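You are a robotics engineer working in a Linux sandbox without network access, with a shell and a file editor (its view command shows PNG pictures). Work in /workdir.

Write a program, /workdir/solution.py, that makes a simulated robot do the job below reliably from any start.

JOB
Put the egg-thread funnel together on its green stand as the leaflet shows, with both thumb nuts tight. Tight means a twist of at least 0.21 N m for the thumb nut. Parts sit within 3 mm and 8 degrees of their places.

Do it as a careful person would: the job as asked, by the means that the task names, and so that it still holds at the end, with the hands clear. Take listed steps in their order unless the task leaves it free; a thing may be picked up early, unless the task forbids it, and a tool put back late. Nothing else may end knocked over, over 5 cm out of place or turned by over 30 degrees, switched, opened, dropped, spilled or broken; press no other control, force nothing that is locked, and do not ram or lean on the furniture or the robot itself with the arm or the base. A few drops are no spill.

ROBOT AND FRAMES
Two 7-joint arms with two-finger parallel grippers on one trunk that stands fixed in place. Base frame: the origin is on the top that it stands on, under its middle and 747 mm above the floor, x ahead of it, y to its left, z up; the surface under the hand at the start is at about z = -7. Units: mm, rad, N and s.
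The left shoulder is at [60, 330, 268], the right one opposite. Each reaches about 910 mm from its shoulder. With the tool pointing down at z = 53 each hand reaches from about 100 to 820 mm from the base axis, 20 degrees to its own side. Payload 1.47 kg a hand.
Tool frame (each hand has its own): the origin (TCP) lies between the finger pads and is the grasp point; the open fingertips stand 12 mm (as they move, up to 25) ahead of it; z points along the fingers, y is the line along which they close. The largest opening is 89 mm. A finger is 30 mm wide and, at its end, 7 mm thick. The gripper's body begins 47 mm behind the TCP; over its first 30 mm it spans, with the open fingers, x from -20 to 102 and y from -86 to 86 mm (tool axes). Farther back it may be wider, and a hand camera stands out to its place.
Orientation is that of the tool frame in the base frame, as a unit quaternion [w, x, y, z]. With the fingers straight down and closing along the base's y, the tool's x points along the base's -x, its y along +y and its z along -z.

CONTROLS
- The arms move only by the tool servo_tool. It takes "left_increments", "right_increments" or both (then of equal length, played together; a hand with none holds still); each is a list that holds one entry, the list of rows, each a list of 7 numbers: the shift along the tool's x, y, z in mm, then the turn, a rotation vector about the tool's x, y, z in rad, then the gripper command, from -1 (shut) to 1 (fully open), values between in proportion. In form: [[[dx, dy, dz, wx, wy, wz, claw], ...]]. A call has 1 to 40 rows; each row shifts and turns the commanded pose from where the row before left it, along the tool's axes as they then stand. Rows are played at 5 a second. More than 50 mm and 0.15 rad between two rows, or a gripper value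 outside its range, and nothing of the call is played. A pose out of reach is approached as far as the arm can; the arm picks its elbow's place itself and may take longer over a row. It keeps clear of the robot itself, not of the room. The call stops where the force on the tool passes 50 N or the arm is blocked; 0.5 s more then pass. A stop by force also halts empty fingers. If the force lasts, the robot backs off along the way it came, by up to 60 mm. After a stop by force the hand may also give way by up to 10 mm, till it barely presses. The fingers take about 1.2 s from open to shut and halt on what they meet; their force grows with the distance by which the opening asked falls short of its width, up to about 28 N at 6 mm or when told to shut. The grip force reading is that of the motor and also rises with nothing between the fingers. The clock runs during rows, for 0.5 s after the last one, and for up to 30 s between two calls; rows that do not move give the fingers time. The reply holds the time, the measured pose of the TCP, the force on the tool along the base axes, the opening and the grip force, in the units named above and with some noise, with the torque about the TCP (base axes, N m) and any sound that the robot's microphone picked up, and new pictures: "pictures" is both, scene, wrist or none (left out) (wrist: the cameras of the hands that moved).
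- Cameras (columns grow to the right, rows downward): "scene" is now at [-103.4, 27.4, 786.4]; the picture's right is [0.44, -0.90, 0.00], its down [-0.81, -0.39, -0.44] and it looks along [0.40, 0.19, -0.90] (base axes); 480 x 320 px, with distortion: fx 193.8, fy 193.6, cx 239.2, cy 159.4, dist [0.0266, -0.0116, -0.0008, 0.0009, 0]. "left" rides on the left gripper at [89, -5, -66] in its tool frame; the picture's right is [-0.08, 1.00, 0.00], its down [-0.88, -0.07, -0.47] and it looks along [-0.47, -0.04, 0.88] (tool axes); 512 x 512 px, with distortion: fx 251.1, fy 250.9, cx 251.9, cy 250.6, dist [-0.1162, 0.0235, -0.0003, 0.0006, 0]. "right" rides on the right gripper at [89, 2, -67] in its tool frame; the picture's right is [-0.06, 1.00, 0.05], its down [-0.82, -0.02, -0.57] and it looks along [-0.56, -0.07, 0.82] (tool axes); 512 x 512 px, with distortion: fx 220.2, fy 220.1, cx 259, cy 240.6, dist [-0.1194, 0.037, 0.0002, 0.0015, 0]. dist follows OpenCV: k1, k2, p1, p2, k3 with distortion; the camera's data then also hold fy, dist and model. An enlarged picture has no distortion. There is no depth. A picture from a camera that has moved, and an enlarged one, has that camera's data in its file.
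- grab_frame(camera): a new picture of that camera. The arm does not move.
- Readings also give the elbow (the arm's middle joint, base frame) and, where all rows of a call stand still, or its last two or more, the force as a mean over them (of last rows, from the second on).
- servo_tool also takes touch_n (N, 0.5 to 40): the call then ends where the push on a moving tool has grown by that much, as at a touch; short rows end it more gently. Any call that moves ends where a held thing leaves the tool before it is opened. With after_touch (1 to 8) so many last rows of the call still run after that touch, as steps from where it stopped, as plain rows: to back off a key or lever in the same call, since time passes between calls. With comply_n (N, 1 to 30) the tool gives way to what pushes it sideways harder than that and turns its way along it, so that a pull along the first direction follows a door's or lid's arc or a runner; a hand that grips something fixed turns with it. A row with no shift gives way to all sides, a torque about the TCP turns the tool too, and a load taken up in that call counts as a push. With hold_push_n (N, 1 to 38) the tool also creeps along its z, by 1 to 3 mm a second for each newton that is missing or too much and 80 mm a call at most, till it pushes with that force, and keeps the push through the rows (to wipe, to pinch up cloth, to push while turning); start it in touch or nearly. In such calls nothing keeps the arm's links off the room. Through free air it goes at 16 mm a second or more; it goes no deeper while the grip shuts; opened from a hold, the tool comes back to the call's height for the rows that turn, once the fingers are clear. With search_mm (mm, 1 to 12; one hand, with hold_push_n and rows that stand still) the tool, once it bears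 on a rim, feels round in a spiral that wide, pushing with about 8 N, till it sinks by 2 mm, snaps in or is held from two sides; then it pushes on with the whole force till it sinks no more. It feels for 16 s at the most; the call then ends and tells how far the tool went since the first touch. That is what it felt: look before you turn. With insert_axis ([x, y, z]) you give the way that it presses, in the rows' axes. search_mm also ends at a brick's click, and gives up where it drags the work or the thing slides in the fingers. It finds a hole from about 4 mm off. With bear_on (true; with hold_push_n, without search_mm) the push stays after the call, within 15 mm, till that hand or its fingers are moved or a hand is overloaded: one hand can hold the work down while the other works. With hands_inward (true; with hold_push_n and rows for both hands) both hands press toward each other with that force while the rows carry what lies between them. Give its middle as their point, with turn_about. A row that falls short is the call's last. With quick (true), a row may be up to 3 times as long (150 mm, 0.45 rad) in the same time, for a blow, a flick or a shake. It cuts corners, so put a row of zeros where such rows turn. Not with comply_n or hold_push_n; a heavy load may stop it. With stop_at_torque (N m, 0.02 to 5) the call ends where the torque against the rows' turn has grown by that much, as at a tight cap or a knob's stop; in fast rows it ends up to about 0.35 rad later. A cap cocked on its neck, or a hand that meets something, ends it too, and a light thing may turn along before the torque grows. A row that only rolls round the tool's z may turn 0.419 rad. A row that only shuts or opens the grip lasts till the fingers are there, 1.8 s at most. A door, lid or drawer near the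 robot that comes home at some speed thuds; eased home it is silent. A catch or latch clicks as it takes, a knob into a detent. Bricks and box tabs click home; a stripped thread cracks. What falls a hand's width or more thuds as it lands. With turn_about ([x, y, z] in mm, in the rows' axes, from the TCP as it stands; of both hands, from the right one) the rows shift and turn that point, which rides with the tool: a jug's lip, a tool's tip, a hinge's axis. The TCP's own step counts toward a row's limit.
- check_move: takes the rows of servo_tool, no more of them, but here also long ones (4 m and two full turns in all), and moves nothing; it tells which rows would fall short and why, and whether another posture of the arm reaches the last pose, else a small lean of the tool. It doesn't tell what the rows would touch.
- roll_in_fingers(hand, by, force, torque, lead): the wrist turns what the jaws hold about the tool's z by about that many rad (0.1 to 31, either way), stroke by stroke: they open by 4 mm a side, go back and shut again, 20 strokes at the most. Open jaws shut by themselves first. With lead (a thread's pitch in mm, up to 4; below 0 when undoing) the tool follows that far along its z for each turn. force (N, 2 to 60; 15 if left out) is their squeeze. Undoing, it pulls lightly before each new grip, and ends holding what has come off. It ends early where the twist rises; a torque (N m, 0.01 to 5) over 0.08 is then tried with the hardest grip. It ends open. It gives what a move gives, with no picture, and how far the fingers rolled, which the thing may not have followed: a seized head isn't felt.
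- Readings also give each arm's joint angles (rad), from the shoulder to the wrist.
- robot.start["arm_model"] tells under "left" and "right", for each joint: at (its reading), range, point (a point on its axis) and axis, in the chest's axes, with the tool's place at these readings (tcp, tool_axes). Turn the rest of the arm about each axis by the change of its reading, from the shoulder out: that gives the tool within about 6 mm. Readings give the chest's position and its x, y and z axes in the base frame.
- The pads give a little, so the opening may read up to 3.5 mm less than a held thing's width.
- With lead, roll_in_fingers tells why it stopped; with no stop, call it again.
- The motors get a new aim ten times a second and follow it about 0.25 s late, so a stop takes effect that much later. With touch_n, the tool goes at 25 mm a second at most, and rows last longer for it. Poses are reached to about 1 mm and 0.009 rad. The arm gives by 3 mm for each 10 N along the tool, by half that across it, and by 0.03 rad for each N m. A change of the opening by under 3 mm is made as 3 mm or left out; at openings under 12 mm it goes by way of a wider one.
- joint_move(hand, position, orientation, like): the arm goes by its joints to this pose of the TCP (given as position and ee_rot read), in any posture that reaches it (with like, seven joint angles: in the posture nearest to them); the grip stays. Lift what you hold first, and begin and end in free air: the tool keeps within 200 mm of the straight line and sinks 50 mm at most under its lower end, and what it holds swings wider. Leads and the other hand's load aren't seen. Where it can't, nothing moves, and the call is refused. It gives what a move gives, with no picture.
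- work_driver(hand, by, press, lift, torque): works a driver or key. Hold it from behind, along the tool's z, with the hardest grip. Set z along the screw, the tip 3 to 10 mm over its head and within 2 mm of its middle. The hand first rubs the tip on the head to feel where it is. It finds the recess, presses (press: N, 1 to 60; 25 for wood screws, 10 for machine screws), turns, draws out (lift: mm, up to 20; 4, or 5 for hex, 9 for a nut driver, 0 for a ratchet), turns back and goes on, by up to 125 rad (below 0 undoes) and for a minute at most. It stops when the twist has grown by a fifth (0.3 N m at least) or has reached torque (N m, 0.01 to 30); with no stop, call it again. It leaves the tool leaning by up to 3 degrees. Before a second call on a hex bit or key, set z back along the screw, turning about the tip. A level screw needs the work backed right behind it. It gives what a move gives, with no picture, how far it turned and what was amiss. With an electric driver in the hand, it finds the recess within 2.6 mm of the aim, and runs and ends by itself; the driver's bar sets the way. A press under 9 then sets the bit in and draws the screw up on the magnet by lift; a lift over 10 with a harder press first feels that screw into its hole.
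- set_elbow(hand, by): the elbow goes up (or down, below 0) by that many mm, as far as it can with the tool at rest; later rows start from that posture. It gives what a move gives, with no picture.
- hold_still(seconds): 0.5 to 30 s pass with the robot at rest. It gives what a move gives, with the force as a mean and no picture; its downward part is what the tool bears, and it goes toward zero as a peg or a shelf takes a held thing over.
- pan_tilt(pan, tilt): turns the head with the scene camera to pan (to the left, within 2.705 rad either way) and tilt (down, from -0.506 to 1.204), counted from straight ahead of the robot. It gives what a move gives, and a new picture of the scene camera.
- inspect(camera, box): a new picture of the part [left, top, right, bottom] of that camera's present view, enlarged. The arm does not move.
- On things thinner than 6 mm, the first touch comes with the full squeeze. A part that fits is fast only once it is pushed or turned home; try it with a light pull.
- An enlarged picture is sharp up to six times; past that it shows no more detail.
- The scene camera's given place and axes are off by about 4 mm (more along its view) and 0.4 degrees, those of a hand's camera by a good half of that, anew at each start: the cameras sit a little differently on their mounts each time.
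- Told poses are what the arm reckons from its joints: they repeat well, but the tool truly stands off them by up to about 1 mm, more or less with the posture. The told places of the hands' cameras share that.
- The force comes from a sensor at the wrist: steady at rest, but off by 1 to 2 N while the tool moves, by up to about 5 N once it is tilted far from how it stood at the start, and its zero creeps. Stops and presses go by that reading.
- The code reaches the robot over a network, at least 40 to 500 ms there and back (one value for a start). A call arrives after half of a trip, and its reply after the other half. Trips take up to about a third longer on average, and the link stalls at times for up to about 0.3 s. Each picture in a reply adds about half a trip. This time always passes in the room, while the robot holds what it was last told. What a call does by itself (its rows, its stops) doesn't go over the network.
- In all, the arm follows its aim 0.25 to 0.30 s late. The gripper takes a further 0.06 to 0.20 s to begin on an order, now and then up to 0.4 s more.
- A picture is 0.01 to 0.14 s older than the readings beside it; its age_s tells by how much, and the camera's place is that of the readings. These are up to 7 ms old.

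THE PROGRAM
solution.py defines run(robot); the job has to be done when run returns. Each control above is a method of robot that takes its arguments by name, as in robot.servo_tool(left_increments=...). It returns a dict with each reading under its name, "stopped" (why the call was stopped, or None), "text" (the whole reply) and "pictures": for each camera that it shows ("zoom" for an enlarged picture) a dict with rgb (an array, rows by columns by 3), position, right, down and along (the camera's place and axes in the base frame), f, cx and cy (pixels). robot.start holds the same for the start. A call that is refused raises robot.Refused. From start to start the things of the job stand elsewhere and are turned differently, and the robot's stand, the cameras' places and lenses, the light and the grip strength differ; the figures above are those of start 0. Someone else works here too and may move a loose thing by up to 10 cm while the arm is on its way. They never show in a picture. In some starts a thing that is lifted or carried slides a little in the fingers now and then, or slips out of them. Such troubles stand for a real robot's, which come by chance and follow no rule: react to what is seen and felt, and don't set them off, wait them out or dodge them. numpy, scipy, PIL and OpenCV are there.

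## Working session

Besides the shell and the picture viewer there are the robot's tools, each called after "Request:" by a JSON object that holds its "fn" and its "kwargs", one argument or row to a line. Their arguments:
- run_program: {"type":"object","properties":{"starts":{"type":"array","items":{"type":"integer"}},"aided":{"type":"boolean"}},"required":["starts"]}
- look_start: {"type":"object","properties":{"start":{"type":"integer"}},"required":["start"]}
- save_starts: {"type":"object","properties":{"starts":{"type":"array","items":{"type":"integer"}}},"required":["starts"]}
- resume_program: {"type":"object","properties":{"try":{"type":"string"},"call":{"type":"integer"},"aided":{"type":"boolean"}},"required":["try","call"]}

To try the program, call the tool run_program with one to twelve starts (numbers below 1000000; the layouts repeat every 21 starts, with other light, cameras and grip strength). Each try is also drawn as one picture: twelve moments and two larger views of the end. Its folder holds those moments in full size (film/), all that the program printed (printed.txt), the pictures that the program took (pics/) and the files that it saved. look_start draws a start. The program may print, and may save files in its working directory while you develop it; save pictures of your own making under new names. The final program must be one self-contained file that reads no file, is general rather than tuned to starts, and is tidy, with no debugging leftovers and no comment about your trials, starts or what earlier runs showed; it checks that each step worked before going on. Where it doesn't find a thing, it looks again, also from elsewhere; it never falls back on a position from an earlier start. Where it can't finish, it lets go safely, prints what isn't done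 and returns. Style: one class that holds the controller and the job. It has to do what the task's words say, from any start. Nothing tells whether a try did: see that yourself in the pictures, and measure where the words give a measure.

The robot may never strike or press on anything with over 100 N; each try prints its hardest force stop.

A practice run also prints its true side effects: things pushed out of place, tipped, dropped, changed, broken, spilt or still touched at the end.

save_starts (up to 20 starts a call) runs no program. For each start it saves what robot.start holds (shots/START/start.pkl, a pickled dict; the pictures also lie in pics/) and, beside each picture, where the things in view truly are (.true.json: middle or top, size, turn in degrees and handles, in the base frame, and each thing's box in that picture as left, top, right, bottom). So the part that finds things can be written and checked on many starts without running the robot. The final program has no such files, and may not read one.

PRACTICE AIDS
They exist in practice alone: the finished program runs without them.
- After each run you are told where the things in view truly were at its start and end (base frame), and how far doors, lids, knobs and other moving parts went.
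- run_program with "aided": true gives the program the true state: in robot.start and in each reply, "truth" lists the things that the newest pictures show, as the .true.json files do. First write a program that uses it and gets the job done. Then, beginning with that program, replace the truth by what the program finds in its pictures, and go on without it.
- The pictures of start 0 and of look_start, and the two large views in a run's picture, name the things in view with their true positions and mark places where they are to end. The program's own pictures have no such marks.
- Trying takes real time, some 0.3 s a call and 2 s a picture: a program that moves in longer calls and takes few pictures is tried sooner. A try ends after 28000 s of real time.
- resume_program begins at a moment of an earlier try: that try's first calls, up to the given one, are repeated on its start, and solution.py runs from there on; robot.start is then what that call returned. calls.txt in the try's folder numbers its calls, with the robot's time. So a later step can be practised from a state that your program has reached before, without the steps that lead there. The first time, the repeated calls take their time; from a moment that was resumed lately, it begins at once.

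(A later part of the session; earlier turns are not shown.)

```bash
cd /workdir && cat src/a_geometry.py src/b_arm.py src/c_things.py
```

```text
"""Puts the egg-thread funnel together on its stand.

Every thing is a solid model that is found in the hand cameras' pictures by its colours and then
fitted to their edges. The same models keep the arms clear and show which grips will do.
Lengths are in mm, angles in rad, and a pose is a 4 x 4 matrix.
"""
from collections import namedtuple
from contextlib import suppress
from itertools import compress, islice, product
from types import SimpleNamespace

import cv2
import numpy as np
from scipy import ndimage
from scipy.spatial.transform import Rotation

HANDS = ("left", "right")
UP = np.array([0.0, 0.0, 1.0])


# Vectors and poses

def norm(v):
    return np.sqrt(dot(v, v))


def dot(a, b):
    return np.einsum("...i,...i", a, b)


def unit(v):
    return v / np.maximum(norm(v), 1e-9)[..., None]


def cross(a, b):
    return a[..., [1, 2, 0]] * b[..., [2, 0, 1]] - a[..., [2, 0, 1]] * b[..., [1, 2, 0]]


def shift(x=0.0, y=0.0, z=0.0):
    """Poses that shift by these amounts, which may be arrays."""
    offset = np.stack(np.broadcast_arrays(x, y, z), -1)
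    poses = np.tile(np.eye(4), offset.shape[:-1] + (1, 1))
    poses[..., :3, 3] = offset
    return poses


def turn(x=0.0, y=0.0, z=0.0):
    """Poses that turn by this rotation vector, whose parts may be arrays."""
    vector = np.stack(np.broadcast_arrays(x, y, z), -1)
    poses = np.tile(np.eye(4), vector.shape[:-1] + (1, 1))
    poses[..., :3, :3] = Rotation.from_rotvec(vector.reshape(-1, 3)).as_matrix().reshape(vector.shape + (3,))
    return poses


def inverse(pose):
    return np.linalg.inv(pose)


def turn_vector(pose):
    return Rotation.from_matrix(pose[..., :3, :3]).as_rotvec()


def placed(pose, points):
    return points @ np.swapaxes(pose[..., :3, :3], -1, -2) + pose[..., None, :3, 3]


def local(pose, points):
    return (points - pose[:3, 3]) @ pose[:3, :3]


def grid(*axes):
    """All combinations of these values, one flat array for each."""
    return [values.ravel() for values in np.meshgrid(*axes, indexing="ij")]


# Solids: a shape is a list of bands, upright prisms with round corners that may flare or be holes.
# "drawn" names the edges that show: the lower rim (0), the upper one (1), the sides (s), only as an outline (o).

Band = namedtuple("Band", "length width corner z0 z1 x y flare hole drawn", defaults=(0, 0, 0, False, "01s"))


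def disc(diameter, z0, z1, **more):
    return Band(diameter, diameter, diameter / 2, z0, z1, **more)


def band_distance(band, points):
    z = points[..., 2]
    flare = band.flare * np.clip((z - band.z0) / (band.z1 - band.z0), 0, 1) if band.flare else 0
    dx = np.abs(points[..., 0] - band.x) - band.length / 2 + band.corner
    dy = np.abs(points[..., 1] - band.y) - band.width / 2 + band.corner
    side = box_distance(dx, dy) - band.corner - flare
    return box_distance(side, np.maximum(band.z0 - z, z - band.z1))


def box_distance(a, b):
    return np.sqrt(np.maximum(a, 0) ** 2 + np.maximum(b, 0) ** 2) + np.minimum(np.maximum(a, b), 0)


def distance(shape, points, holes=False):
    """Signed distances of points from a shape, whose holes count as filled unless asked for."""
    gap = np.min([band_distance(band, points) for band in shape if not band.hole], axis=0)
    for band in shape:
        if holes and band.hole:
            gap = np.maximum(gap, -band_distance(band._replace(z0=band.z0 - 1, z1=band.z1 + 1), points))
    return gap


def bounds(shape):
    middle = np.array([(band.x, band.y, (band.z0 + band.z1) / 2) for band in shape])
    half = np.array([(band.length, band.width, band.z1 - band.z0) for band in shape]) / 2
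    half[:, :2] += [[max(band.flare, 0)] for band in shape]
    return (middle - half).min(0), (middle + half).max(0)


def rim(band, step):
    """Points round the foot of a band, and their outward normals."""
    straight = np.array([band.length, band.width]) / 2 - band.corner
    count = max(int(np.ceil(np.pi / 2 * band.corner / step)), 0 if straight.any() else 4)
    points, normals = [], []
    for k, side in enumerate(np.array([(1, 0), (0, 1), (-1, 0), (0, -1)])):
        along = np.array([-side[1], side[0]])
        half = abs(straight @ along)
        n = int(np.ceil(2 * half / step))
        run = ((2 * np.arange(n) + 1) / max(n, 1) - 1) * half
        angle = (k + (np.arange(count) + 0.5) / max(count, 1)) * np.pi / 2
        points += [side * straight + run[:, None] * along, np.tile((side + along) * straight, (count, 1))]
        normals += [np.tile(side, (n, 1)), np.c_[np.cos(angle), np.sin(angle)]]
    normals = np.pad(np.vstack(normals), ((0, 0), (0, 1)))
    points = np.pad(np.vstack(points), ((0, 0), (0, 1))) + [band.x, band.y, band.z0]
    return points + band.corner * normals, normals


def skin(shape, step):
    """Points on the upper and lower rims of a shape's solid bands."""
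    points = []
    for band in shape:
        if not band.hole:
            foot, normals = rim(band, step)
            points += [foot, foot + band.flare * normals + (band.z1 - band.z0) * UP]
    return np.vstack(points)


def clearance(balls, solids, horizon=60.0):
    """For each set of balls (sets, balls, xyz and radius) its least distance from the (shape, pose) pairs."""
    centres, radii = balls[..., :3].reshape(-1, 3), balls[..., 3].ravel()
    gaps = np.full(len(radii), horizon)
    spread = radii.max(initial=0) + horizon
    low, high = centres.min(0, initial=np.inf) - spread, centres.max(0, initial=-np.inf) + spread
    for shape, pose in solids:
        first, last = bounds(shape)
        middle = placed(pose, (first + last) / 2)[0]
        half = np.abs(pose[:3, :3]) @ (last - first) / 2
        if np.all(middle + half > low) and np.all(middle - half < high):
            reach = np.abs(centres - middle) - half
            near = np.flatnonzero(np.maximum(np.maximum(reach[:, 0], reach[:, 1]), reach[:, 2]) - radii < horizon)
            gaps[near] = np.minimum(gaps[near], distance(shape, local(pose, centres[near])) - radii[near])
    return gaps.reshape(balls.shape[:-1]).min(-1)


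def ball_clearance(balls, others):
    """For each set of balls its least distance from the other balls (one set for all, or one each)."""
    a, b = balls[..., :3], others[..., :3]
    squares = dot(a, a)[..., None] + dot(b, b)[..., None, :] - 2 * a @ np.swapaxes(b, -1, -2)
    return (np.sqrt(np.maximum(squares, 0)) - balls[..., 3:] - others[..., None, :, 3]).min((-1, -2))


def carried(poses, balls):
    centres = placed(poses, balls[:, :3])
    return np.concatenate([centres, np.broadcast_to(balls[:, 3:], centres.shape[:-1] + (1,))], -1)


# The arms

Chain = namedtuple("Chain", "shoulder first zero limits upper fore hand side bends")
JOINT_WEIGHTS = np.array([1, 1, 0.8, 0.8, 0.5, 0.6, 0.3])
LONGEST_HOP = np.array([1.3, 1.3, 1.3, 1.3, 1.3, 1.3, 1.8])
EASY_BENDS = np.array([(-0.85, 2.15), (-0.5, 2.0), (-0.1, 1.65), (-0.7, 2.55), (-0.2, 2.2)])


def other_hand(hand):
    return HANDS[hand == "left"]


def twist(before, axis, after):
    return np.arctan2(dot(cross(axis, before), after), dot(before, after))


def spin(v, axis, angle):
    return np.cos(angle)[..., None] * v + np.sin(angle)[..., None] * cross(axis, v)


def make_chain(model, chest):
    """An arm's lengths and joint zeros, and how it bends for each distance from shoulder to wrist."""
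    points, axes = np.array(model["point"]) + chest, unit(np.array(model["axis"]))
    tool = np.array(model["tool_axes"])
    row = np.vstack([(1, 0, 0), axes, tool[0]])

    def link(along, across, offset):
        return np.array([axes[along], cross(axes[along], axes[across])]) @ offset

    chain = Chain(points[0], axes[0], np.array(model["at"]) - twist(row[:-2], row[1:-1], row[2:]),
                  np.array(model["range"]), link(2, 3, points[3] - points[0]), link(4, 3, points[4] - points[3]),
                  link(6, 5, np.array(model["tcp"]) + chest - points[4]), np.sign(axes[6] @ tool[2]), None)
    joints = np.zeros((200, 7))
    joints[:, 3] = np.linspace(chain.limits[3, 1], 0.42, 200)
    a, _, wrist, _ = forward(chain, joints)
    out = unit(wrist - chain.shoulder)
    aside = cross(a[4], out)
    return chain._replace(bends=[norm(wrist - chain.shoulder)] + [dot(a[i], v) for i in (3, 5) for v in (out, aside)])


def forward(chain, joints):
    """Joint axes (1 to 7), elbows, wrists and tool poses of these postures."""
    angles = np.atleast_2d(joints) - chain.zero
    a = [np.tile(axis, (len(angles), 1)) for axis in ((1.0, 0.0, 0.0), chain.first)]
    for i in range(7):
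        a.append(spin(a[i], a[i + 1], angles[:, i]))
    elbow = chain.shoulder + chain.upper[0] * a[3] + chain.upper[1] * cross(a[3], a[4])
    wrist = elbow + chain.fore[0] * a[5] + chain.fore[1] * cross(a[5], a[4])
    tool = shift(*(wrist + chain.hand[0] * a[7] + chain.hand[1] * cross(a[7], a[6])).T)
    tool[:, :3, :3] = np.stack([a[8], chain.side * cross(a[7], a[8]), chain.side * a[7]], -1)
    return a, elbow, wrist, tool


def postures(chain, tool):
    """Postures that reach a tool pose, spread over the last joint's range and round the elbow's circle."""
    a7, a8 = chain.side * tool[:3, 2], tool[:3, 0]

    def wrists(last):
        a6 = spin(a8, a7, chain.zero[6] - last)
        reach = tool[:3, 3] - chain.hand[0] * a7 - chain.hand[1] * cross(a7, a6) - chain.shoulder
        out = unit(reach)
        aside = a6 - dot(a6, out)[:, None] * out
        bend = [np.interp(norm(reach), chain.bends[0], part, np.nan, np.nan)[:, None] for part in chain.bends[1:]]
        return a6, out, unit(aside), bend, bend[2][:, 0] * dot(out, a6), bend[3][:, 0] * norm(aside)

    last, swivel = np.linspace(*chain.limits[6], 72), np.linspace(0.05, np.pi - 0.05, 21)
    steady, swaying = wrists(last)[4:]
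    misfit = steady[:, None] + swaying[:, None] * np.cos(swivel)
    i, j = np.nonzero(misfit[:-1] * misfit[1:] < 0)
    roots = last[i] + (last[1] - last[0]) * misfit[i, j] / (misfit[i, j] - misfit[i + 1, j])
    direct = np.abs(steady) < np.abs(swaying)
    last, swivel = np.r_[roots, last[direct]], np.r_[swivel[j], np.arccos(-steady[direct] / swaying[direct])]
    a6, out, aside, bend, _, _ = wrists(np.tile(last, 2))
    aside = spin(aside, out, np.r_[swivel, -swivel])
    a3, a5 = bend[0] * out + bend[1] * aside, bend[2] * out + bend[3] * aside
    a2 = unit(cross(chain.first, a3))
    row = np.concatenate([np.stack(np.broadcast_arrays((1, 0, 0), chain.first, way * a2, a3, cross(out, aside), a5, a6,
                                                       a7, a8), 1) for way in (1, -1)])
    middle = chain.limits.mean(1)
    joints = (twist(row[:, :-2], row[:, 1:-1], row[:, 2:]) + chain.zero - middle + np.pi) % (2 * np.pi) - np.pi + middle
    return joints[np.all((joints > chain.limits[:, 0]) & (joints < chain.limits[:, 1]), 1)]


def strain(chain, joints):
    """How far postures are from the easy ones, which have the elbow up and room in every joint."""
    room = np.minimum(joints - chain.limits[:, 0], chain.limits[:, 1] - joints)
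    cramped = np.maximum(0.25 - room, 0) ** 2 @ (20, 20, 20, 100, 20, 20, 20)
    return joints[:, 2] ** 2 + 0.25 * joints[:, 4] ** 2 + cramped + 3 * (joints[:, 5] < 0.1)


def apart(joints, others):
    return norm((joints - others) * JOINT_WEIGHTS)


def unlike(chain, joints, like):
    """How much postures differ from another one, by the elbow's place and the wrist's joints."""
    moved = norm(forward(chain, joints)[1] - forward(chain, like)[1])
    return moved / 250 + norm((np.atleast_2d(joints) - like) * [0.15, 0.15, 0.15, 0, 0.5, 0.5, 0.5])


def nearest(chain, tool, like):
    """The posture for a tool pose that the arm would come to from a like one, or None."""
    joints = postures(chain, tool)
    cost = unlike(chain, joints, like)
    return joints[cost.argmin()] if np.any(cost < 1.2) else None


def easy_postures(sweep, lean, bend, tilt=0.0, roll=0.0):
    """Postures with the arm in an upright plane and the tool tilted in it from straight down."""
    return np.stack(np.broadcast_arrays(sweep, lean, 0, bend, 0, np.pi - lean - bend + tilt, roll), -1)


def arm_balls(chain, joints):
    """Balls round the column and upper arm, balls round the forearm and wrist, and the tool poses."""
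    a, elbow, wrist, tool = forward(chain, joints)
    a2, upper, a4, fore, a6, ahead = (chain.side * axis for axis in a[2:8])
    shoulder, flange = chain.shoulder + 0 * elbow, tool[:, :3, 3] - 150 * ahead
    inner = [(shoulder - drop * UP, 50) for drop in range(0, 280, 35)]
    inner += [(shoulder + 45 * a2, 52), (shoulder + 85 * a2, 50), (shoulder + 85 * a2 + 60 * upper, 48),
              (shoulder + 50 * a2 + 120 * upper, 48), (shoulder + 180 * upper, 48), (shoulder + 235 * upper, 48),
              (elbow, 50), (elbow - 70 * a4, 48), (elbow + 70 * a4, 48)]
    outer = [(wrist - 270 * fore, 70), (wrist - 200 * fore, 50), (wrist - 140 * fore, 46), (wrist - 80 * fore, 52),
             (wrist + 40 * a6, 42), (wrist - 40 * a6, 42), (wrist, 42),
             (flange - 97 * ahead, 44), (flange - 50 * ahead, 42), (flange - 5 * ahead, 40)]
    inner, outer = (np.stack([np.c_[centre, np.full(len(centre), radius)] for centre, radius in balls], 1)
                    for balls in (inner, outer))
    return inner, outer, tool


def fingertip(opening):
    """How far the fingertips stand ahead of the TCP."""
    return np.sqrt(55 ** 2 - (opening / 2 - 9) ** 2) - 29.9


def finger_balls(opening):
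    """Small balls that fill both fingers, with points on their sharp edges, in the tool's frame."""
    rows = [grid(np.linspace(-11.5, 11.5, 5), 3.5, np.linspace(3.5, 38, 7), 3.5),
            grid(np.linspace(-11.5, 11.5, 5), 8.5, np.linspace(17.5, 38, 4), 3.5),
            grid(np.linspace(-15, 15, 7), (0, 7), 0, 0), grid((-15, 15), (0, 7), (5, 10, 15), 0),
            grid((-8, 8), 11, 46, 8), grid((-6, 6), 19, 54, 8), grid((-6, 6), 26, 62, 9)]
    x, y, back, radius = np.concatenate(rows, 1)
    return np.vstack([np.c_[x, side * (opening / 2 + y), fingertip(opening) - back, radius] for side in (1, -1)])


def palm_balls(opening):
    """Balls round the gripper's knuckles and body, and last its camera, in the tool's frame."""
    knuckle = 48 + 0.3 * opening
    return np.array([(0, y, -58, 14) for y in (-knuckle, knuckle)] + [(0, y, -68, 22) for y in (-34, -12, 12, 34)]
                    + [(0, -26, -95, 32), (0, 26, -95, 32), (0, 0, -130, 44), (-36, 0, -92, 22),
                       (50, 0, -115, 20), (75, 0, -95, 18), (94, 0, -73, 20)], float)


def hand_balls(opening):
    return np.vstack([finger_balls(opening), palm_balls(opening)])


def gripping_balls(opening, width):
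    """Balls round a hand that shuts from an opening to a width."""
    return np.vstack([finger_balls(opening), finger_balls(width), palm_balls(opening) + (0, 0, 0, 3)])


# The things: each has its origin in the middle of its underside and its length along x

Kind = namedtuple("Kind", "name shape colour grain rests grip", defaults=(None,))
Grip = namedtuple("Grip", "width heights depths yaws shifts pitches corners skews squeezed",
                  defaults=(2, (0, -10, 10, -25, 25), (0, 0.14, 0.3, 0.45, 0.6, -0.14, -0.3), (0,), (0,), 0))
Step = namedtuple("Step", "kind host seat entry drop")
Move = namedtuple("Move", "hand hold pose opening way joints cost")
HOVER, CLEAR, PATIENCE = 81, 30, 2400
FEELING = (0, 0, 0), (1.5, 0, 0), (-1.5, 0, 0), (0, 1.5, 0), (0, -1.5, 0), (0, 0, 0.013), (0, 0, -0.013)
THREAD, THREAD_PITCH, STROKE = 8, 1.25, 2.6
SNUG, TIGHT, FIRM = 0.2, 0.27, 0.44  # N m
STUDS, SPOUT_HOLES = (-106, 106), (-46, -23, 0, 23, 46)
PINS = (55, 31), (55, -31), (-55, 31), (-55, -31), (79, 0), (-79, 0)


def strip(thickness):
    return [Band(244, 56, 15, 0, thickness)] + [disc(9, 0, thickness, x=x, hole=True) for x in STUDS]


def post(x):
    return [disc(32, 15, 18.5, x=x), disc(20, 18.5, 94, x=x), disc(20, 94, 95, x=x, flare=-1, drawn=""),
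            disc(8, 95, 116.8, x=x, drawn="s"), disc(8, 116.8, 118, x=x, flare=-1.2, drawn="1")]


def pin(x, y):
    return [disc(6, 15, 19, x=x, y=y, drawn="s"), disc(6, 19, 23, x=x, y=y, flare=-1.6, drawn="1")]


FLAT, HANGING, LYING, TOPPLING = shift((0, -4, -20, -29), 0, (0, 5.5, 1.7, 30.5)) @ turn(y=(0, 0.17, 1.385, 2.2))
TABLE = Kind("table", [Band(820, 1290, 0, -30, 0)], "table", 30, [FLAT])
LEAFLET = Kind("leaflet", [Band(420, 297, 0, -1, 0, drawn="1")]
               + [Band(420, 260 - depth, 0, -depth, -1, y=25 - depth / 2, drawn="") for depth in (45, 90, 135, 180)],
               "pale", 24, [shift(z=132.5) @ turn(x=1.103)])
STAND = Kind("stand", [Band(270, 110, 5, 4.5, 8.5), Band(266, 106, 4, 0, 15, drawn="")]
             + [band for x in STUDS for band in post(x)] + [band for place in PINS for band in pin(*place)],
             "green", 12, [FLAT])
RACK = Kind("spout rack", [Band(192, 52, 2, 0, 36)], "wood", 12, [FLAT, shift(z=26) @ turn(x=np.pi / 2)])
REST = Kind("plate rest", [Band(162, 140, 0, 0, 4, drawn="1")]
            + [Band(12, 140, 0, 4, 18, x=x, drawn="1") for x in (-75, 75)], "wood", 12, [FLAT])
PAN = Kind("drip pan", [Band(150, 54, 5, 0, 26), Band(145, 49, 0, 2.5, 26, hole=True, drawn="1")],
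           "pale", 9, [FLAT], Grip(54, (17,), (8, 2)))
PLATE = Kind("spout plate", strip(8) + [disc(9.4, 0, 8, x=x, hole=True) for x in SPOUT_HOLES],
             "pale", 9, [FLAT, shift(z=18)], Grip(56, (4,), (12, 7, 2.4)))
GASKET = Kind("gasket", strip(4) + [Band(120, 40, 0, 0, 4, hole=True)],
              "red", 9, [FLAT, shift(z=18)], Grip(56, (2,), (8, 4, 0.6), squeezed=45))
FUNNEL = Kind("funnel", strip(2) + [Band(125, 45, 3, 2, 60), Band(120, 40, 0, 0, 60, hole=True)],
              "copper", 9, [FLAT], Grip(45, (46,), (11, 0)))
SIEVE = Kind("sieve", [Band(117, 37, 3, 0, 25, drawn="0"), Band(130, 50, 5, 25, 36),
                       Band(114, 34, 0, 2, 36, hole=True, drawn="1")], "pale", 9, [FLAT], Grip(50, (30.5,), (7, 3)))
LID = Kind("lid", [Band(112, 32, 2, 0, 7, drawn=""), Band(130, 50, 5, 7, 10), disc(20, 10, 29, drawn="s"),
                   disc(20, 29, 32, flare=-3)], "copper", 9, [FLAT],
           Grip(20, (22,), (7, 3), 12, (0,), corners=(0, -7, 7)))
NUT = Kind("thumb nut", [disc(17.8, 0, 7, drawn="0s"), disc(8.3, 0, 5, hole=True, drawn="0"),
                         disc(29.8, 7, 18, drawn="01so"), disc(29.8, 18, 20, flare=-2, drawn="1o")],
           "black", 6, [FLAT, *shift((-10, -13, 0), 0, (7.2, 15, 20)) @ turn(y=(0.9, 1.5, np.pi))],
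           Grip(30, (14, 10), (8, 3), 16, (0,), np.arange(-13, 14) * 0.2, (0, -7, 7)))
SPOUT = Kind("spout", [disc(3.2, 0, 21, flare=2.8, drawn="0s"), disc(8.8, 21, 30, drawn="s"), disc(15.85, 30, 41),
                       disc(10.8, 32, 41, hole=True, drawn="1")],
             "brass", 4.5, [LYING, HANGING, TOPPLING, shift(z=41) @ turn(y=np.pi)],
             Grip(16, (35.5, 32), (3.7,), 8, (0,), np.arange(-19, 20) * 0.135, (0, -6, 6, -10.4, 10.4),
                  (0, 0.4, -0.4, 0.9, -0.9)))
INVENTORY = [LEAFLET, STAND, GASKET, FUNNEL, PLATE, RACK, REST, PAN, SIEVE, LID] + 2 * [NUT] + 5 * [SPOUT]

# The leaflet's steps: a part's seat on its host, how far above it the part enters, and from how high it may slide home
STEPS = ([Step(PAN, STAND, shift(z=15), 103, 2), Step(PLATE, STAND, shift(z=95), 23, 3)]
         + [Step(SPOUT, PLATE, shift(x, 0, -22), 30, 19) for x in SPOUT_HOLES]
         + [Step(GASKET, STAND, shift(z=103), 15, 17), Step(FUNNEL, STAND, shift(z=107), 11, 3)]
         + [Step(NUT, STAND, shift(x, 0, 110), THREAD, 10) for x in STUDS]
         + [Step(SIEVE, FUNNEL, shift(z=35), 25, 3), Step(LID, SIEVE, shift(z=29), 7, 2.5)])

# The least and the most brightness, warmth and greenness of each colour, counted from the table's
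COLOURS = {"table": ((-0.3, -0.05, -0.03), (0.3, 0.05, 0.03)), "green": ((-1.1, -0.2, 0.1), (0.0, 0.25, 0.4)),
           "pale": ((-0.7, 0.22, -0.13), (0.7, 0.52, 0.07)), "black": ((-2.5, 0.05, -0.13), (-0.85, 0.4, 0.02)),
           "wood": ((-0.9, 0.62, -0.12), (0.3, 1.3, 0.12)), "copper": ((-1.7, 0.7, -0.35), (-0.25, 2.2, 0.15)),
           "red": ((-1.0, 0.85, -1.2), (-0.2, 2.4, -0.18)), "brass": ((-1.8, 0.45, 0.0), (-0.1, 1.5, 0.3))}

MAST = [disc(107, -20, 2), disc(101, 0, 46), disc(90, 46, 64), disc(70, 64, 90), Band(203, 54, 5, 87, 107, x=-28),
        Band(80, 44, 20, 107, 900, x=-40)]
MAST_BALLS = np.array([(0, 0, 15, 58), (45, 0, 100, 38), (0, 0, 85, 42), (-60, 0, 100, 40)]
                      + [(-25, 0, z, 28) for z in range(130, 700, 35)], float)
ARM_FOOT, ARM_MAT = [disc(126, 0, 12), Band(50, 56, 0, 10, 55, x=-70)], [Band(166, 136, 0, -20, 0, x=-6)]
ARM_COLUMN = [disc(122, 0, 35), Band(182, 133, 66.5, 34, 96, x=-4.5), Band(150, 133, 62, 96, 175), disc(133, 175, 320)]
WALLS = [Band(3000, 1000, 0, -1000, 2000, y=1145), Band(1000, 3000, 0, -1000, 2000, x=930)]
GROUND = [Band(4000, 4000, 0, -1000, 0)]
TALLEST, WHOLE_TABLE = 275, (400, 635)


def make_thing(kind, pose):
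    return SimpleNamespace(kind=kind, pose=pose, support=0.0, shown=0, seated=False, tries=0)


def middle(thing):
    return placed(thing.pose, np.mean(bounds(thing.kind.shape), 0))[0]


def lowest(thing):
    return placed(thing.pose, skin(thing.kind.shape, 12))[:, 2].min()


def displacement(thing, pose):
    """How far the points of a thing are at most from where they would be in another pose."""
    return norm(placed(thing.pose - pose, skin(thing.kind.shape, 20))).max()


def is_round(kind):
    return kind is NUT or kind is SPOUT


def as_held(kind, opening):
    """A kind of part as it is between the fingers, which make a soft one narrower."""
    share = opening / kind.grip.width if kind.grip.squeezed else 1
    return kind._replace(shape=[band._replace(width=share * band.width, corner=share * band.corner)
                                for band in kind.shape])


def levelled(kind, pose):
    """A round thing's pose, rolled about its axis till its y is level."""
    if is_round(kind) and pose[2, 2] < 0.999:
        return pose @ turn(z=np.arctan2(-pose[2, 1], -pose[2, 0]))
    return pose


def tumbles(nut, ground):
    """Poses of a nut on each of its faces and turned every way, with its knob where it is and above the ground."""
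    place = shift(*placed(nut.pose, 13 * UP)[0, :2], max(lowest(nut), ground))
    return [pose for rest in NUT.rests
            for pose in place @ turn(z=np.linspace(0, 2 * np.pi, 12 if abs(rest[2, 2]) < 0.9 else 1, False)) @ rest]


def holds(grip):
    """Tool poses in a part's frame that grip it, and how much speaks against each."""
    x, z, yaw, pitch, corner, depth = grid(grip.shifts, grip.heights, np.linspace(0, 2 * np.pi, grip.yaws, False),
                                           grip.pitches, grip.corners, grip.depths)
    poses = shift(x, 0, z) @ turn(z=yaw) @ turn(x=np.pi) @ turn(y=pitch)
    costs = (np.abs(x) + np.abs(corner)) / 20 + np.abs(pitch) + (depth != grip.depths[0]) + 2 * (z != grip.heights[0])
    return poses @ shift(corner, 0, depth - fingertip(grip.width)), costs


def as_balls(kind):
    return np.pad(skin(kind.shape, 12), ((0, 0), (0, 1)))
```

```bash
cd /workdir && cat src/d_sight.py src/e_fit.py
```

```text
# Pictures

def camera_pose(picture):
    pose = shift(*picture["position"])
    pose[:3, :3] = Rotation.from_matrix(np.c_[picture["right"], picture["down"], picture["along"]]).as_matrix()
    return pose


def make_view(camera, picture, robot_balls=None, loads=()):
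    """A picture in logarithmic colours, with its camera's data and the robot and its loads as they stood."""
    rgb = np.asarray(picture["rgb"], np.float32)
    return SimpleNamespace(camera=camera, eye=camera_pose(picture), balls=robot_balls, loads=list(loads),
                           focal=np.array([picture["f"], picture.get("fy", picture["f"])]),
                           middle=np.array([picture["cx"], picture["cy"]]),
                           lens=np.array(picture.get("dist", np.zeros(5)), float), size=np.array(rgb.shape[1::-1]),
                           tone=cv2.GaussianBlur(np.log(rgb + 15), (0, 0), 0.8), hue=None, free=None)


def pixels(view, points):
    """Where points fall in a view; those behind the camera or far to its side fall outside."""
    seen = local(view.eye, points)
    x, y = (seen[..., i] / np.maximum(seen[..., 2], 1e-3) for i in (0, 1))
    k1, k2, p1, p2, _ = view.lens
    square = np.minimum(x * x + y * y, 3.5)
    gain = 1 + k1 * square + k2 * square ** 2 + 2 * p1 * y + 2 * p2 * x
    return np.stack([x * gain + p2 * square, y * gain + p1 * square], -1) * view.focal + view.middle


def in_picture(view, uv, margin=3):
    return np.all((uv > margin) & (uv < view.size - 1 - margin), -1)


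def sample(image, uv):
    uv = np.clip(uv, -9, 999).astype(np.float32)
    return cv2.remap(image, uv[..., 0], uv[..., 1], cv2.INTER_LINEAR, borderMode=cv2.BORDER_REPLICATE)


def behind_balls(eye, points, balls, margin=0.0):
    """Which of the points the balls hide from the eye."""
    centres = balls[:, :3] - eye
    along = unit(points - eye) @ centres.T
    return np.any((along > 0) & (along < norm(points - eye)[:, None])
                  & (dot(centres, centres) - along ** 2 < (balls[:, 3] + margin) ** 2), 1)


def sight_lines(view, step):
    """Directions through the middles of a view's blocks of step x step pixels."""
    v, u = np.meshgrid(*(np.arange((step - 1) / 2, n, step) for n in view.size[::-1]), indexing="ij")
    matrix = np.array([[view.focal[0], 0, view.middle[0]], [0, view.focal[1], view.middle[1]], [0, 0, 1]])
    flat = cv2.undistortPoints(np.stack([u, v], -1).reshape(-1, 1, 2), matrix, view.lens).reshape(u.shape + (2,))
    return unit(np.dstack([flat, np.ones(u.shape)])) @ view.eye[:3, :3].T


# Finding things by colour

def read_colours(view, table):
    """Gives a view its hues, counted from the table's, and marks the pixels that the robot leaves free."""
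    lines, eye = sight_lines(view, 4), view.eye[:3, 3]
    free = ~behind_balls(eye, eye + 3000 * lines.reshape(-1, 3), view.balls, 2).reshape(lines.shape[:2])
    ground = local(table, eye + lines * ((table[2, 3] - eye[2]) / np.minimum(lines[..., 2:], -1e-3)))
    view.hue = view.tone @ np.float32([[1 / 3, 1, -0.5], [1 / 3, 0, 1], [1 / 3, -1, -0.5]])
    blocks = cv2.resize(view.hue, free.shape[::-1], interpolation=cv2.INTER_AREA)
    top = blocks[free & (distance(TABLE.shape, ground) < 1)]
    view.free = cv2.resize(np.float32(free * (len(top) > 200)), view.size, interpolation=cv2.INTER_NEAREST)
    if len(top) > 200:
        usual = np.median(top[top[:, 1] <= np.median(top[:, 1])], 0)
        for _ in range(5):
            usual = np.average(top, 0, np.exp(-np.sum(((top - usual) / (0.4, 0.15, 0.08)) ** 2, 1)) + 1e-9)
        view.hue -= np.float32(usual)


def cover(views, shape, pose):
    """Takes the pixels that a known solid fills out of the search."""
    for view in views:
        for band in shape:
            uv = pixels(view, placed(pose, skin([band._replace(hole=False)], 20)))
            if in_picture(view, uv, -50).any():
                outline = cv2.convexHull(np.int32(np.clip(uv, -5000, 5000).round()))
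                cv2.polylines(cv2.fillConvexPoly(view.free, outline, 0), [outline], True, 0, 2)


def colour_layer(colour, views, points):
    """How much of a colour the views show at a sheet of points, on average."""
    total, weight = np.zeros((2,) + points.shape[:2], np.float32)
    low, high = np.float32(COLOURS[colour])
    for view in views:
        excess = (view.hue - np.clip(view.hue, low, high)) / np.float32([0.25, 0.1, 0.05])
        uv = pixels(view, points)
        share = sample(view.free, uv) * in_picture(view, uv)
        total += share * sample(np.exp(-dot(excess, excess)), uv)
        weight += share
    return (total + 0.02) / (weight + 0.1)


def footprint(shape, rest, grain, count=70):
    """Points on top of a resting shape, close to its outline, and as many just outside it."""
    cell, shape = grain / 3, [band for band in shape if band.drawn]
    corners = placed(rest, skin(shape, grain))
    low, high = corners.min(0) - [2 * grain, 2 * grain, 0], corners.max(0) + [2 * grain, 2 * grain, 0]
    axes = [np.linspace(a, b, int((b - a) / cell) + 2) for a, b in zip(low, high)]
    points = np.stack(np.meshgrid(*axes, indexing="ij"), -1)
    solid = distance(shape, local(rest, points), holes=True) < cell / 4
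    covered, top = solid.any(2), np.max(solid * (points[..., 2] - low[2]), 2) + low[2]
    outline = ndimage.binary_fill_holes(covered)
    nearest = ndimage.distance_transform_edt(~covered, return_indices=True)[1]
    points = np.dstack([points[:, :, 0, :2], top[tuple(nearest)]])
    depth, away = ndimage.distance_transform_edt(outline), ndimage.distance_transform_edt(~outline)
    pick = np.random.default_rng(0).choice
    return pick(points[covered & (depth <= 5)], count), pick(points[(away > 1) & (away <= 5)], count)


def search(kind, rest, views, area, reach, count):
    """The likeliest poses of a resting thing by its colour in all views, within reach along an area's x and y."""
    cell = kind.grain / 3
    points = np.vstack(footprint(kind.shape, rest, kind.grain))
    signs = np.repeat([2, -2], len(points) // 2) / len(points)
    heights = np.round(points[:, 2] / kind.grain) * kind.grain
    radius = norm(points[:, :2]).max()
    pad = int(radius / cell) + 2
    rows, columns = (2 * np.array(reach) / cell).astype(int) + 1
    corner = area @ shift(-reach[0], -reach[1])
    x, y = np.meshgrid(cell * np.arange(-pad, rows + pad), cell * np.arange(-pad, columns + pad), indexing="ij")
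    layers = {z: colour_layer(kind.colour, views, placed(corner, np.dstack([x, y, 0 * x + z]))) for z in set(heights)}
    best, best_yaw = np.full((rows, columns), -1, np.float32), np.zeros((rows, columns))
    for yaw in np.arange(0, 2 * np.pi, kind.grain / radius):
        score = np.zeros((rows, columns), np.float32)
        offsets = np.round(placed(turn(z=yaw), points)[:, :2] / cell).astype(int) + pad
        for (i, j), z, sign in zip(offsets, heights, signs):
            score += np.float32(sign) * layers[z][i:i + rows, j:j + columns]
        best_yaw[score > best] = yaw
        best = np.maximum(best, score)
    peaks = np.argwhere((best == ndimage.maximum_filter(best, 7)) & (best > 0.1))
    peaks = sorted(map(tuple, peaks), key=lambda peak: -best[peak])[:count]
    return [(best[i, j], corner @ shift(cell * i, cell * j) @ turn(z=best_yaw[i, j]) @ rest) for i, j in peaks]


# Fitting things to edges

# How far a thing is likely to be off along and about three axes
RESTING = np.array([6, 6, 0.3, 1e-4, 1e-4, 0.15])
LEVEL = np.array([6, 6, 3, 1e-4, 1e-4, 0.15])
LOOSE = np.array([6, 6, 3, 0.1, 0.1, 0.15])
TIPPING = np.array([6, 6, 1, 0.1, 0.1, 0.15])
STANDING = np.array([2, 2, 0.5, 1e-4, 1e-4, 0.006])
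SEATED = np.array([1, 1, 3, 0.02, 0.02, 0.01])
HELD = np.array([3, 0.7, 2, 0.015, 0.05, 0.03])
MOUNTED = np.array([2.5, 2.5, 2.5, 0.004, 0.004, 0.004])


def hidden(shape, points, eye):
    """Which of the points a shape hides from the eye."""
    way = eye - points + 1e-9
    ends = (np.array(bounds(shape))[:, None] - points) / way
    first, last = np.maximum(ends.min(0).max(1), 0.7 / norm(way)), np.minimum(ends.max(0).min(1), 1)
    crossed = first < last
    if crossed.any():
        along = first[crossed, None] + (last - first)[crossed, None] * np.linspace(0, 1, 32) ** 1.5
        probes = points[crossed, None] + along[..., None] * way[crossed, None]
        crossed[crossed] = np.any(distance(shape, probes, holes=True) < -0.3, 1)
    return crossed


def in_the_open(points, eye, scene):
    """Which of the points none of the (shape, pose) pairs hides from the eye."""
    keep = np.full(len(points), True)
    for shape, pose in scene:
        if keep.any():
            keep[keep] = ~hidden(shape, local(pose, points[keep]), local(pose, eye))
    return keep


def edges(shape, eye, step, pixel):
    """Points on those edges of a shape that face the eye, and their tangents."""
    found = []
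    for band in shape:
        height, axis = band.z1 - band.z0, eye[:2] - (band.x, band.y)
        foot, normal = rim(band, step)
        rise, tangent = band.flare * normal + height * UP, cross(UP, normal)
        wall_seen = (dot(normal - UP * band.flare / height, eye - foot) > 0) != band.hole
        distinct = (np.abs(dot(rise, unit(cross(tangent, eye - foot)))) > 3 * pixel) & ("o" not in band.drawn)
        for end, points, face_seen in (("0", foot, eye[2] < band.z0), ("1", foot + rise, eye[2] > band.z1)):
            keep = (end in band.drawn) & ((wall_seen != face_seen) | wall_seen & (distinct | band.hole))
            found.append((points[keep], tangent[keep]))
        lean = (band.corner + band.flare * (eye[2] - band.z0) / height) / norm(axis)
        if "s" in band.drawn and band.length == 2 * band.corner and not band.hole and abs(lean) < 1:
            share = np.linspace(0, 1, 2 * max(2, int(height / step)) + 1)[1::2, None]
            for angle in np.arctan2(axis[1], axis[0]) + np.array([1, -1]) * np.arccos(lean):
                normal = np.array([np.cos(angle), np.sin(angle), 0])
                rise = band.flare * normal + height * UP
                found.append(((band.x, band.y, band.z0) + band.corner * normal + share * rise, unit(rise) + 0 * share))
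    return [np.concatenate(part) for part in zip(*found)]


def visible_edges(view, thing, scene):
    """Points and tangents of the edges of a thing that neither it, the robot nor the (shape, pose) pairs hide."""
    shape, eye = thing.kind.shape, view.eye[:3, 3]
    pixel = norm(eye - middle(thing)) / view.focal[0]
    step = max(np.ptp(bounds(shape), axis=0).max() / 70, 2.5 * pixel)
    points, tangents = edges(shape, local(thing.pose, eye), step, pixel)
    points, tangents = placed(thing.pose, points), tangents @ thing.pose[:3, :3].T
    keep = in_picture(view, pixels(view, points), 5) & ~behind_balls(eye, points, view.balls, 1)
    keep[keep] = in_the_open(points[keep], eye, [(shape, thing.pose)] + view.loads + scene)
    return points[keep], tangents[keep]


def steps_across(view, points, tangents, spread):
    """For each edge point: pixels across its edge per mm, and offsets and strengths of nearby steps in colour."""
    uv = pixels(view, points)
    along = unit(pixels(view, points + 0.1 * tangents) - uv)
    across = along[:, ::-1] * (1, -1)
    slope = np.stack([dot(pixels(view, points + 0.1 * axis) - uv, across) / 0.1 for axis in np.eye(3)], -1)
    width = max(spread * np.median(norm(slope)), 0.9)
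    offsets = np.arange(-int(5 * width) - 4, int(5 * width) + 5) / 2
    line = uv[:, None] + offsets[:, None] * across[:, None]
    before, profile, after = (sample(view.tone, line + side * along[:, None]) for side in (-1.2, 0, 1.2))
    profile = (before + profile + after) / 3
    change = norm(profile[:, 2:] - profile[:, :-2])
    a, b, c = change[:, :-2], change[:, 1:-1], change[:, 2:]
    strength = np.where((b > a) & (b >= c), np.maximum(b - 0.5 * norm(after - before)[:, 2:-2], 0), 0)
    offsets = offsets[2:-2] + 0.25 * (a - c) / np.minimum(a - 2 * b + c, -1e-9)
    best = np.argsort(-strength, 1)[:, :4]
    return slope, np.take_along_axis(offsets, best, 1), np.take_along_axis(strength, best, 1), width


def twists(points, slope, centre, axes):
    """Pixels that edge points move for shifts along and turns about axes through a centre."""
    return np.c_[slope @ axes, cross(points - centre, slope) @ axes]


def fit(things, views, scene, slack, spreads, axes=np.eye(3), mount_slack=1e-6):
    """Moves things, within their slack along and about the axes, till their edges lie on those in the views.

    Each spread is one round's reach in mm. Sets each thing's support, the share of its edges that were
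    found, and returns by how much the hand cameras seem to sit off their assumed places.
    """
    count = len(things) + len(HANDS)
    stiffness = np.r_[np.resize(slack, 6 * len(things)), np.resize(mount_slack, 12)] ** -2.0
    total, errors = np.zeros(6 * count), {hand: shift() for hand in HANDS}
    for spread in spreads:
        terms = []
        for i, thing in enumerate(things):
            others = scene + [(other.kind.shape, other.pose) for other in things if other is not thing]
            for view in views:
                points, tangents = visible_edges(view, thing, others) if in_sight(view, thing) else ((), ())
                if len(points) > 3:
                    slope, *steps = steps_across(view, points, tangents, spread)
                    columns = np.r_[6 * i + np.arange(6), 6 * (len(things) + HANDS.index(view.camera)) + np.arange(6)]
                    terms.append((i, columns, *steps, np.c_[twists(points, slope, middle(thing), axes),
                                                            -twists(points, slope, view.eye[:3, 3], view.eye[:3, :3])]))
        change = np.zeros(6 * count)
        for _ in range(4):
            matrix, pull, found = np.diag(stiffness), -stiffness * (total + change), np.zeros((2, len(things)))
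            for i, columns, offsets, strengths, width, moves in terms:
                misses = offsets - (moves @ change[columns])[:, None]
                weights = strengths ** 2 / (strengths ** 2 + 0.05 ** 2) * np.exp(-0.5 * (misses / width) ** 2)
                best = np.arange(len(misses)), np.argmax(weights * np.sqrt(strengths), 1)
                weighted = moves.T * weights[best] * 0.3 / (width ** 2 + 1)
                matrix[np.ix_(columns, columns)] += weighted @ moves
                pull[columns] += weighted @ misses[best]
                found[:, i] += weights[best].sum(), len(misses)
            change += np.linalg.solve(matrix, pull)
        total += change
        for thing, step, matched, shown in zip(things, change.reshape(-1, 6), *found):
            centre = middle(thing)
            thing.pose = shift(*centre + axes @ step[:3]) @ turn(*axes @ step[3:]) @ shift(*-centre) @ thing.pose
            thing.support, thing.shown = matched / (shown + 5), shown
        for hand, step in zip(HANDS, change.reshape(-1, 6)[len(things):]):
            errors[hand] = errors[hand] @ shift(*step[:3]) @ turn(*step[3:])
            for view in views:
                view.eye = view.eye @ shift(*step[:3]) @ turn(*step[3:]) if view.camera == hand else view.eye
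    return errors


def evidence(thing):
    """How much the edges that were found, less those that weren't, speak for a fitted thing."""
    return (thing.support - 0.3) * thing.shown


def best_fit(kind, poses, views, scene, slack, axes=np.eye(3), enough=0.55):
    """The thing that fits the views best from one of these poses, unless the first has support enough."""
    things = [make_thing(kind, pose) for pose in poses]
    for thing in things:
        if things[0].support < enough:
            fit([thing], views, scene, slack, np.array([0.35, 0.2, 0.1, 0.05]) * kind.grain, axes)
    return max(things, key=lambda thing: max(evidence(thing), 0) + thing.support)


def in_sight(view, thing):
    """Whether a view may show a thing, and not from too flat an angle."""
    size, way = norm(np.ptp(bounds(thing.kind.shape), axis=0)) / 2, view.eye[:3, 3] - middle(thing)
    near = in_picture(view, pixels(view, middle(thing)), -size * view.focal[0] / norm(way))
    return near and (norm(way) < 350 or unit(way)[2] > 0.6)
```

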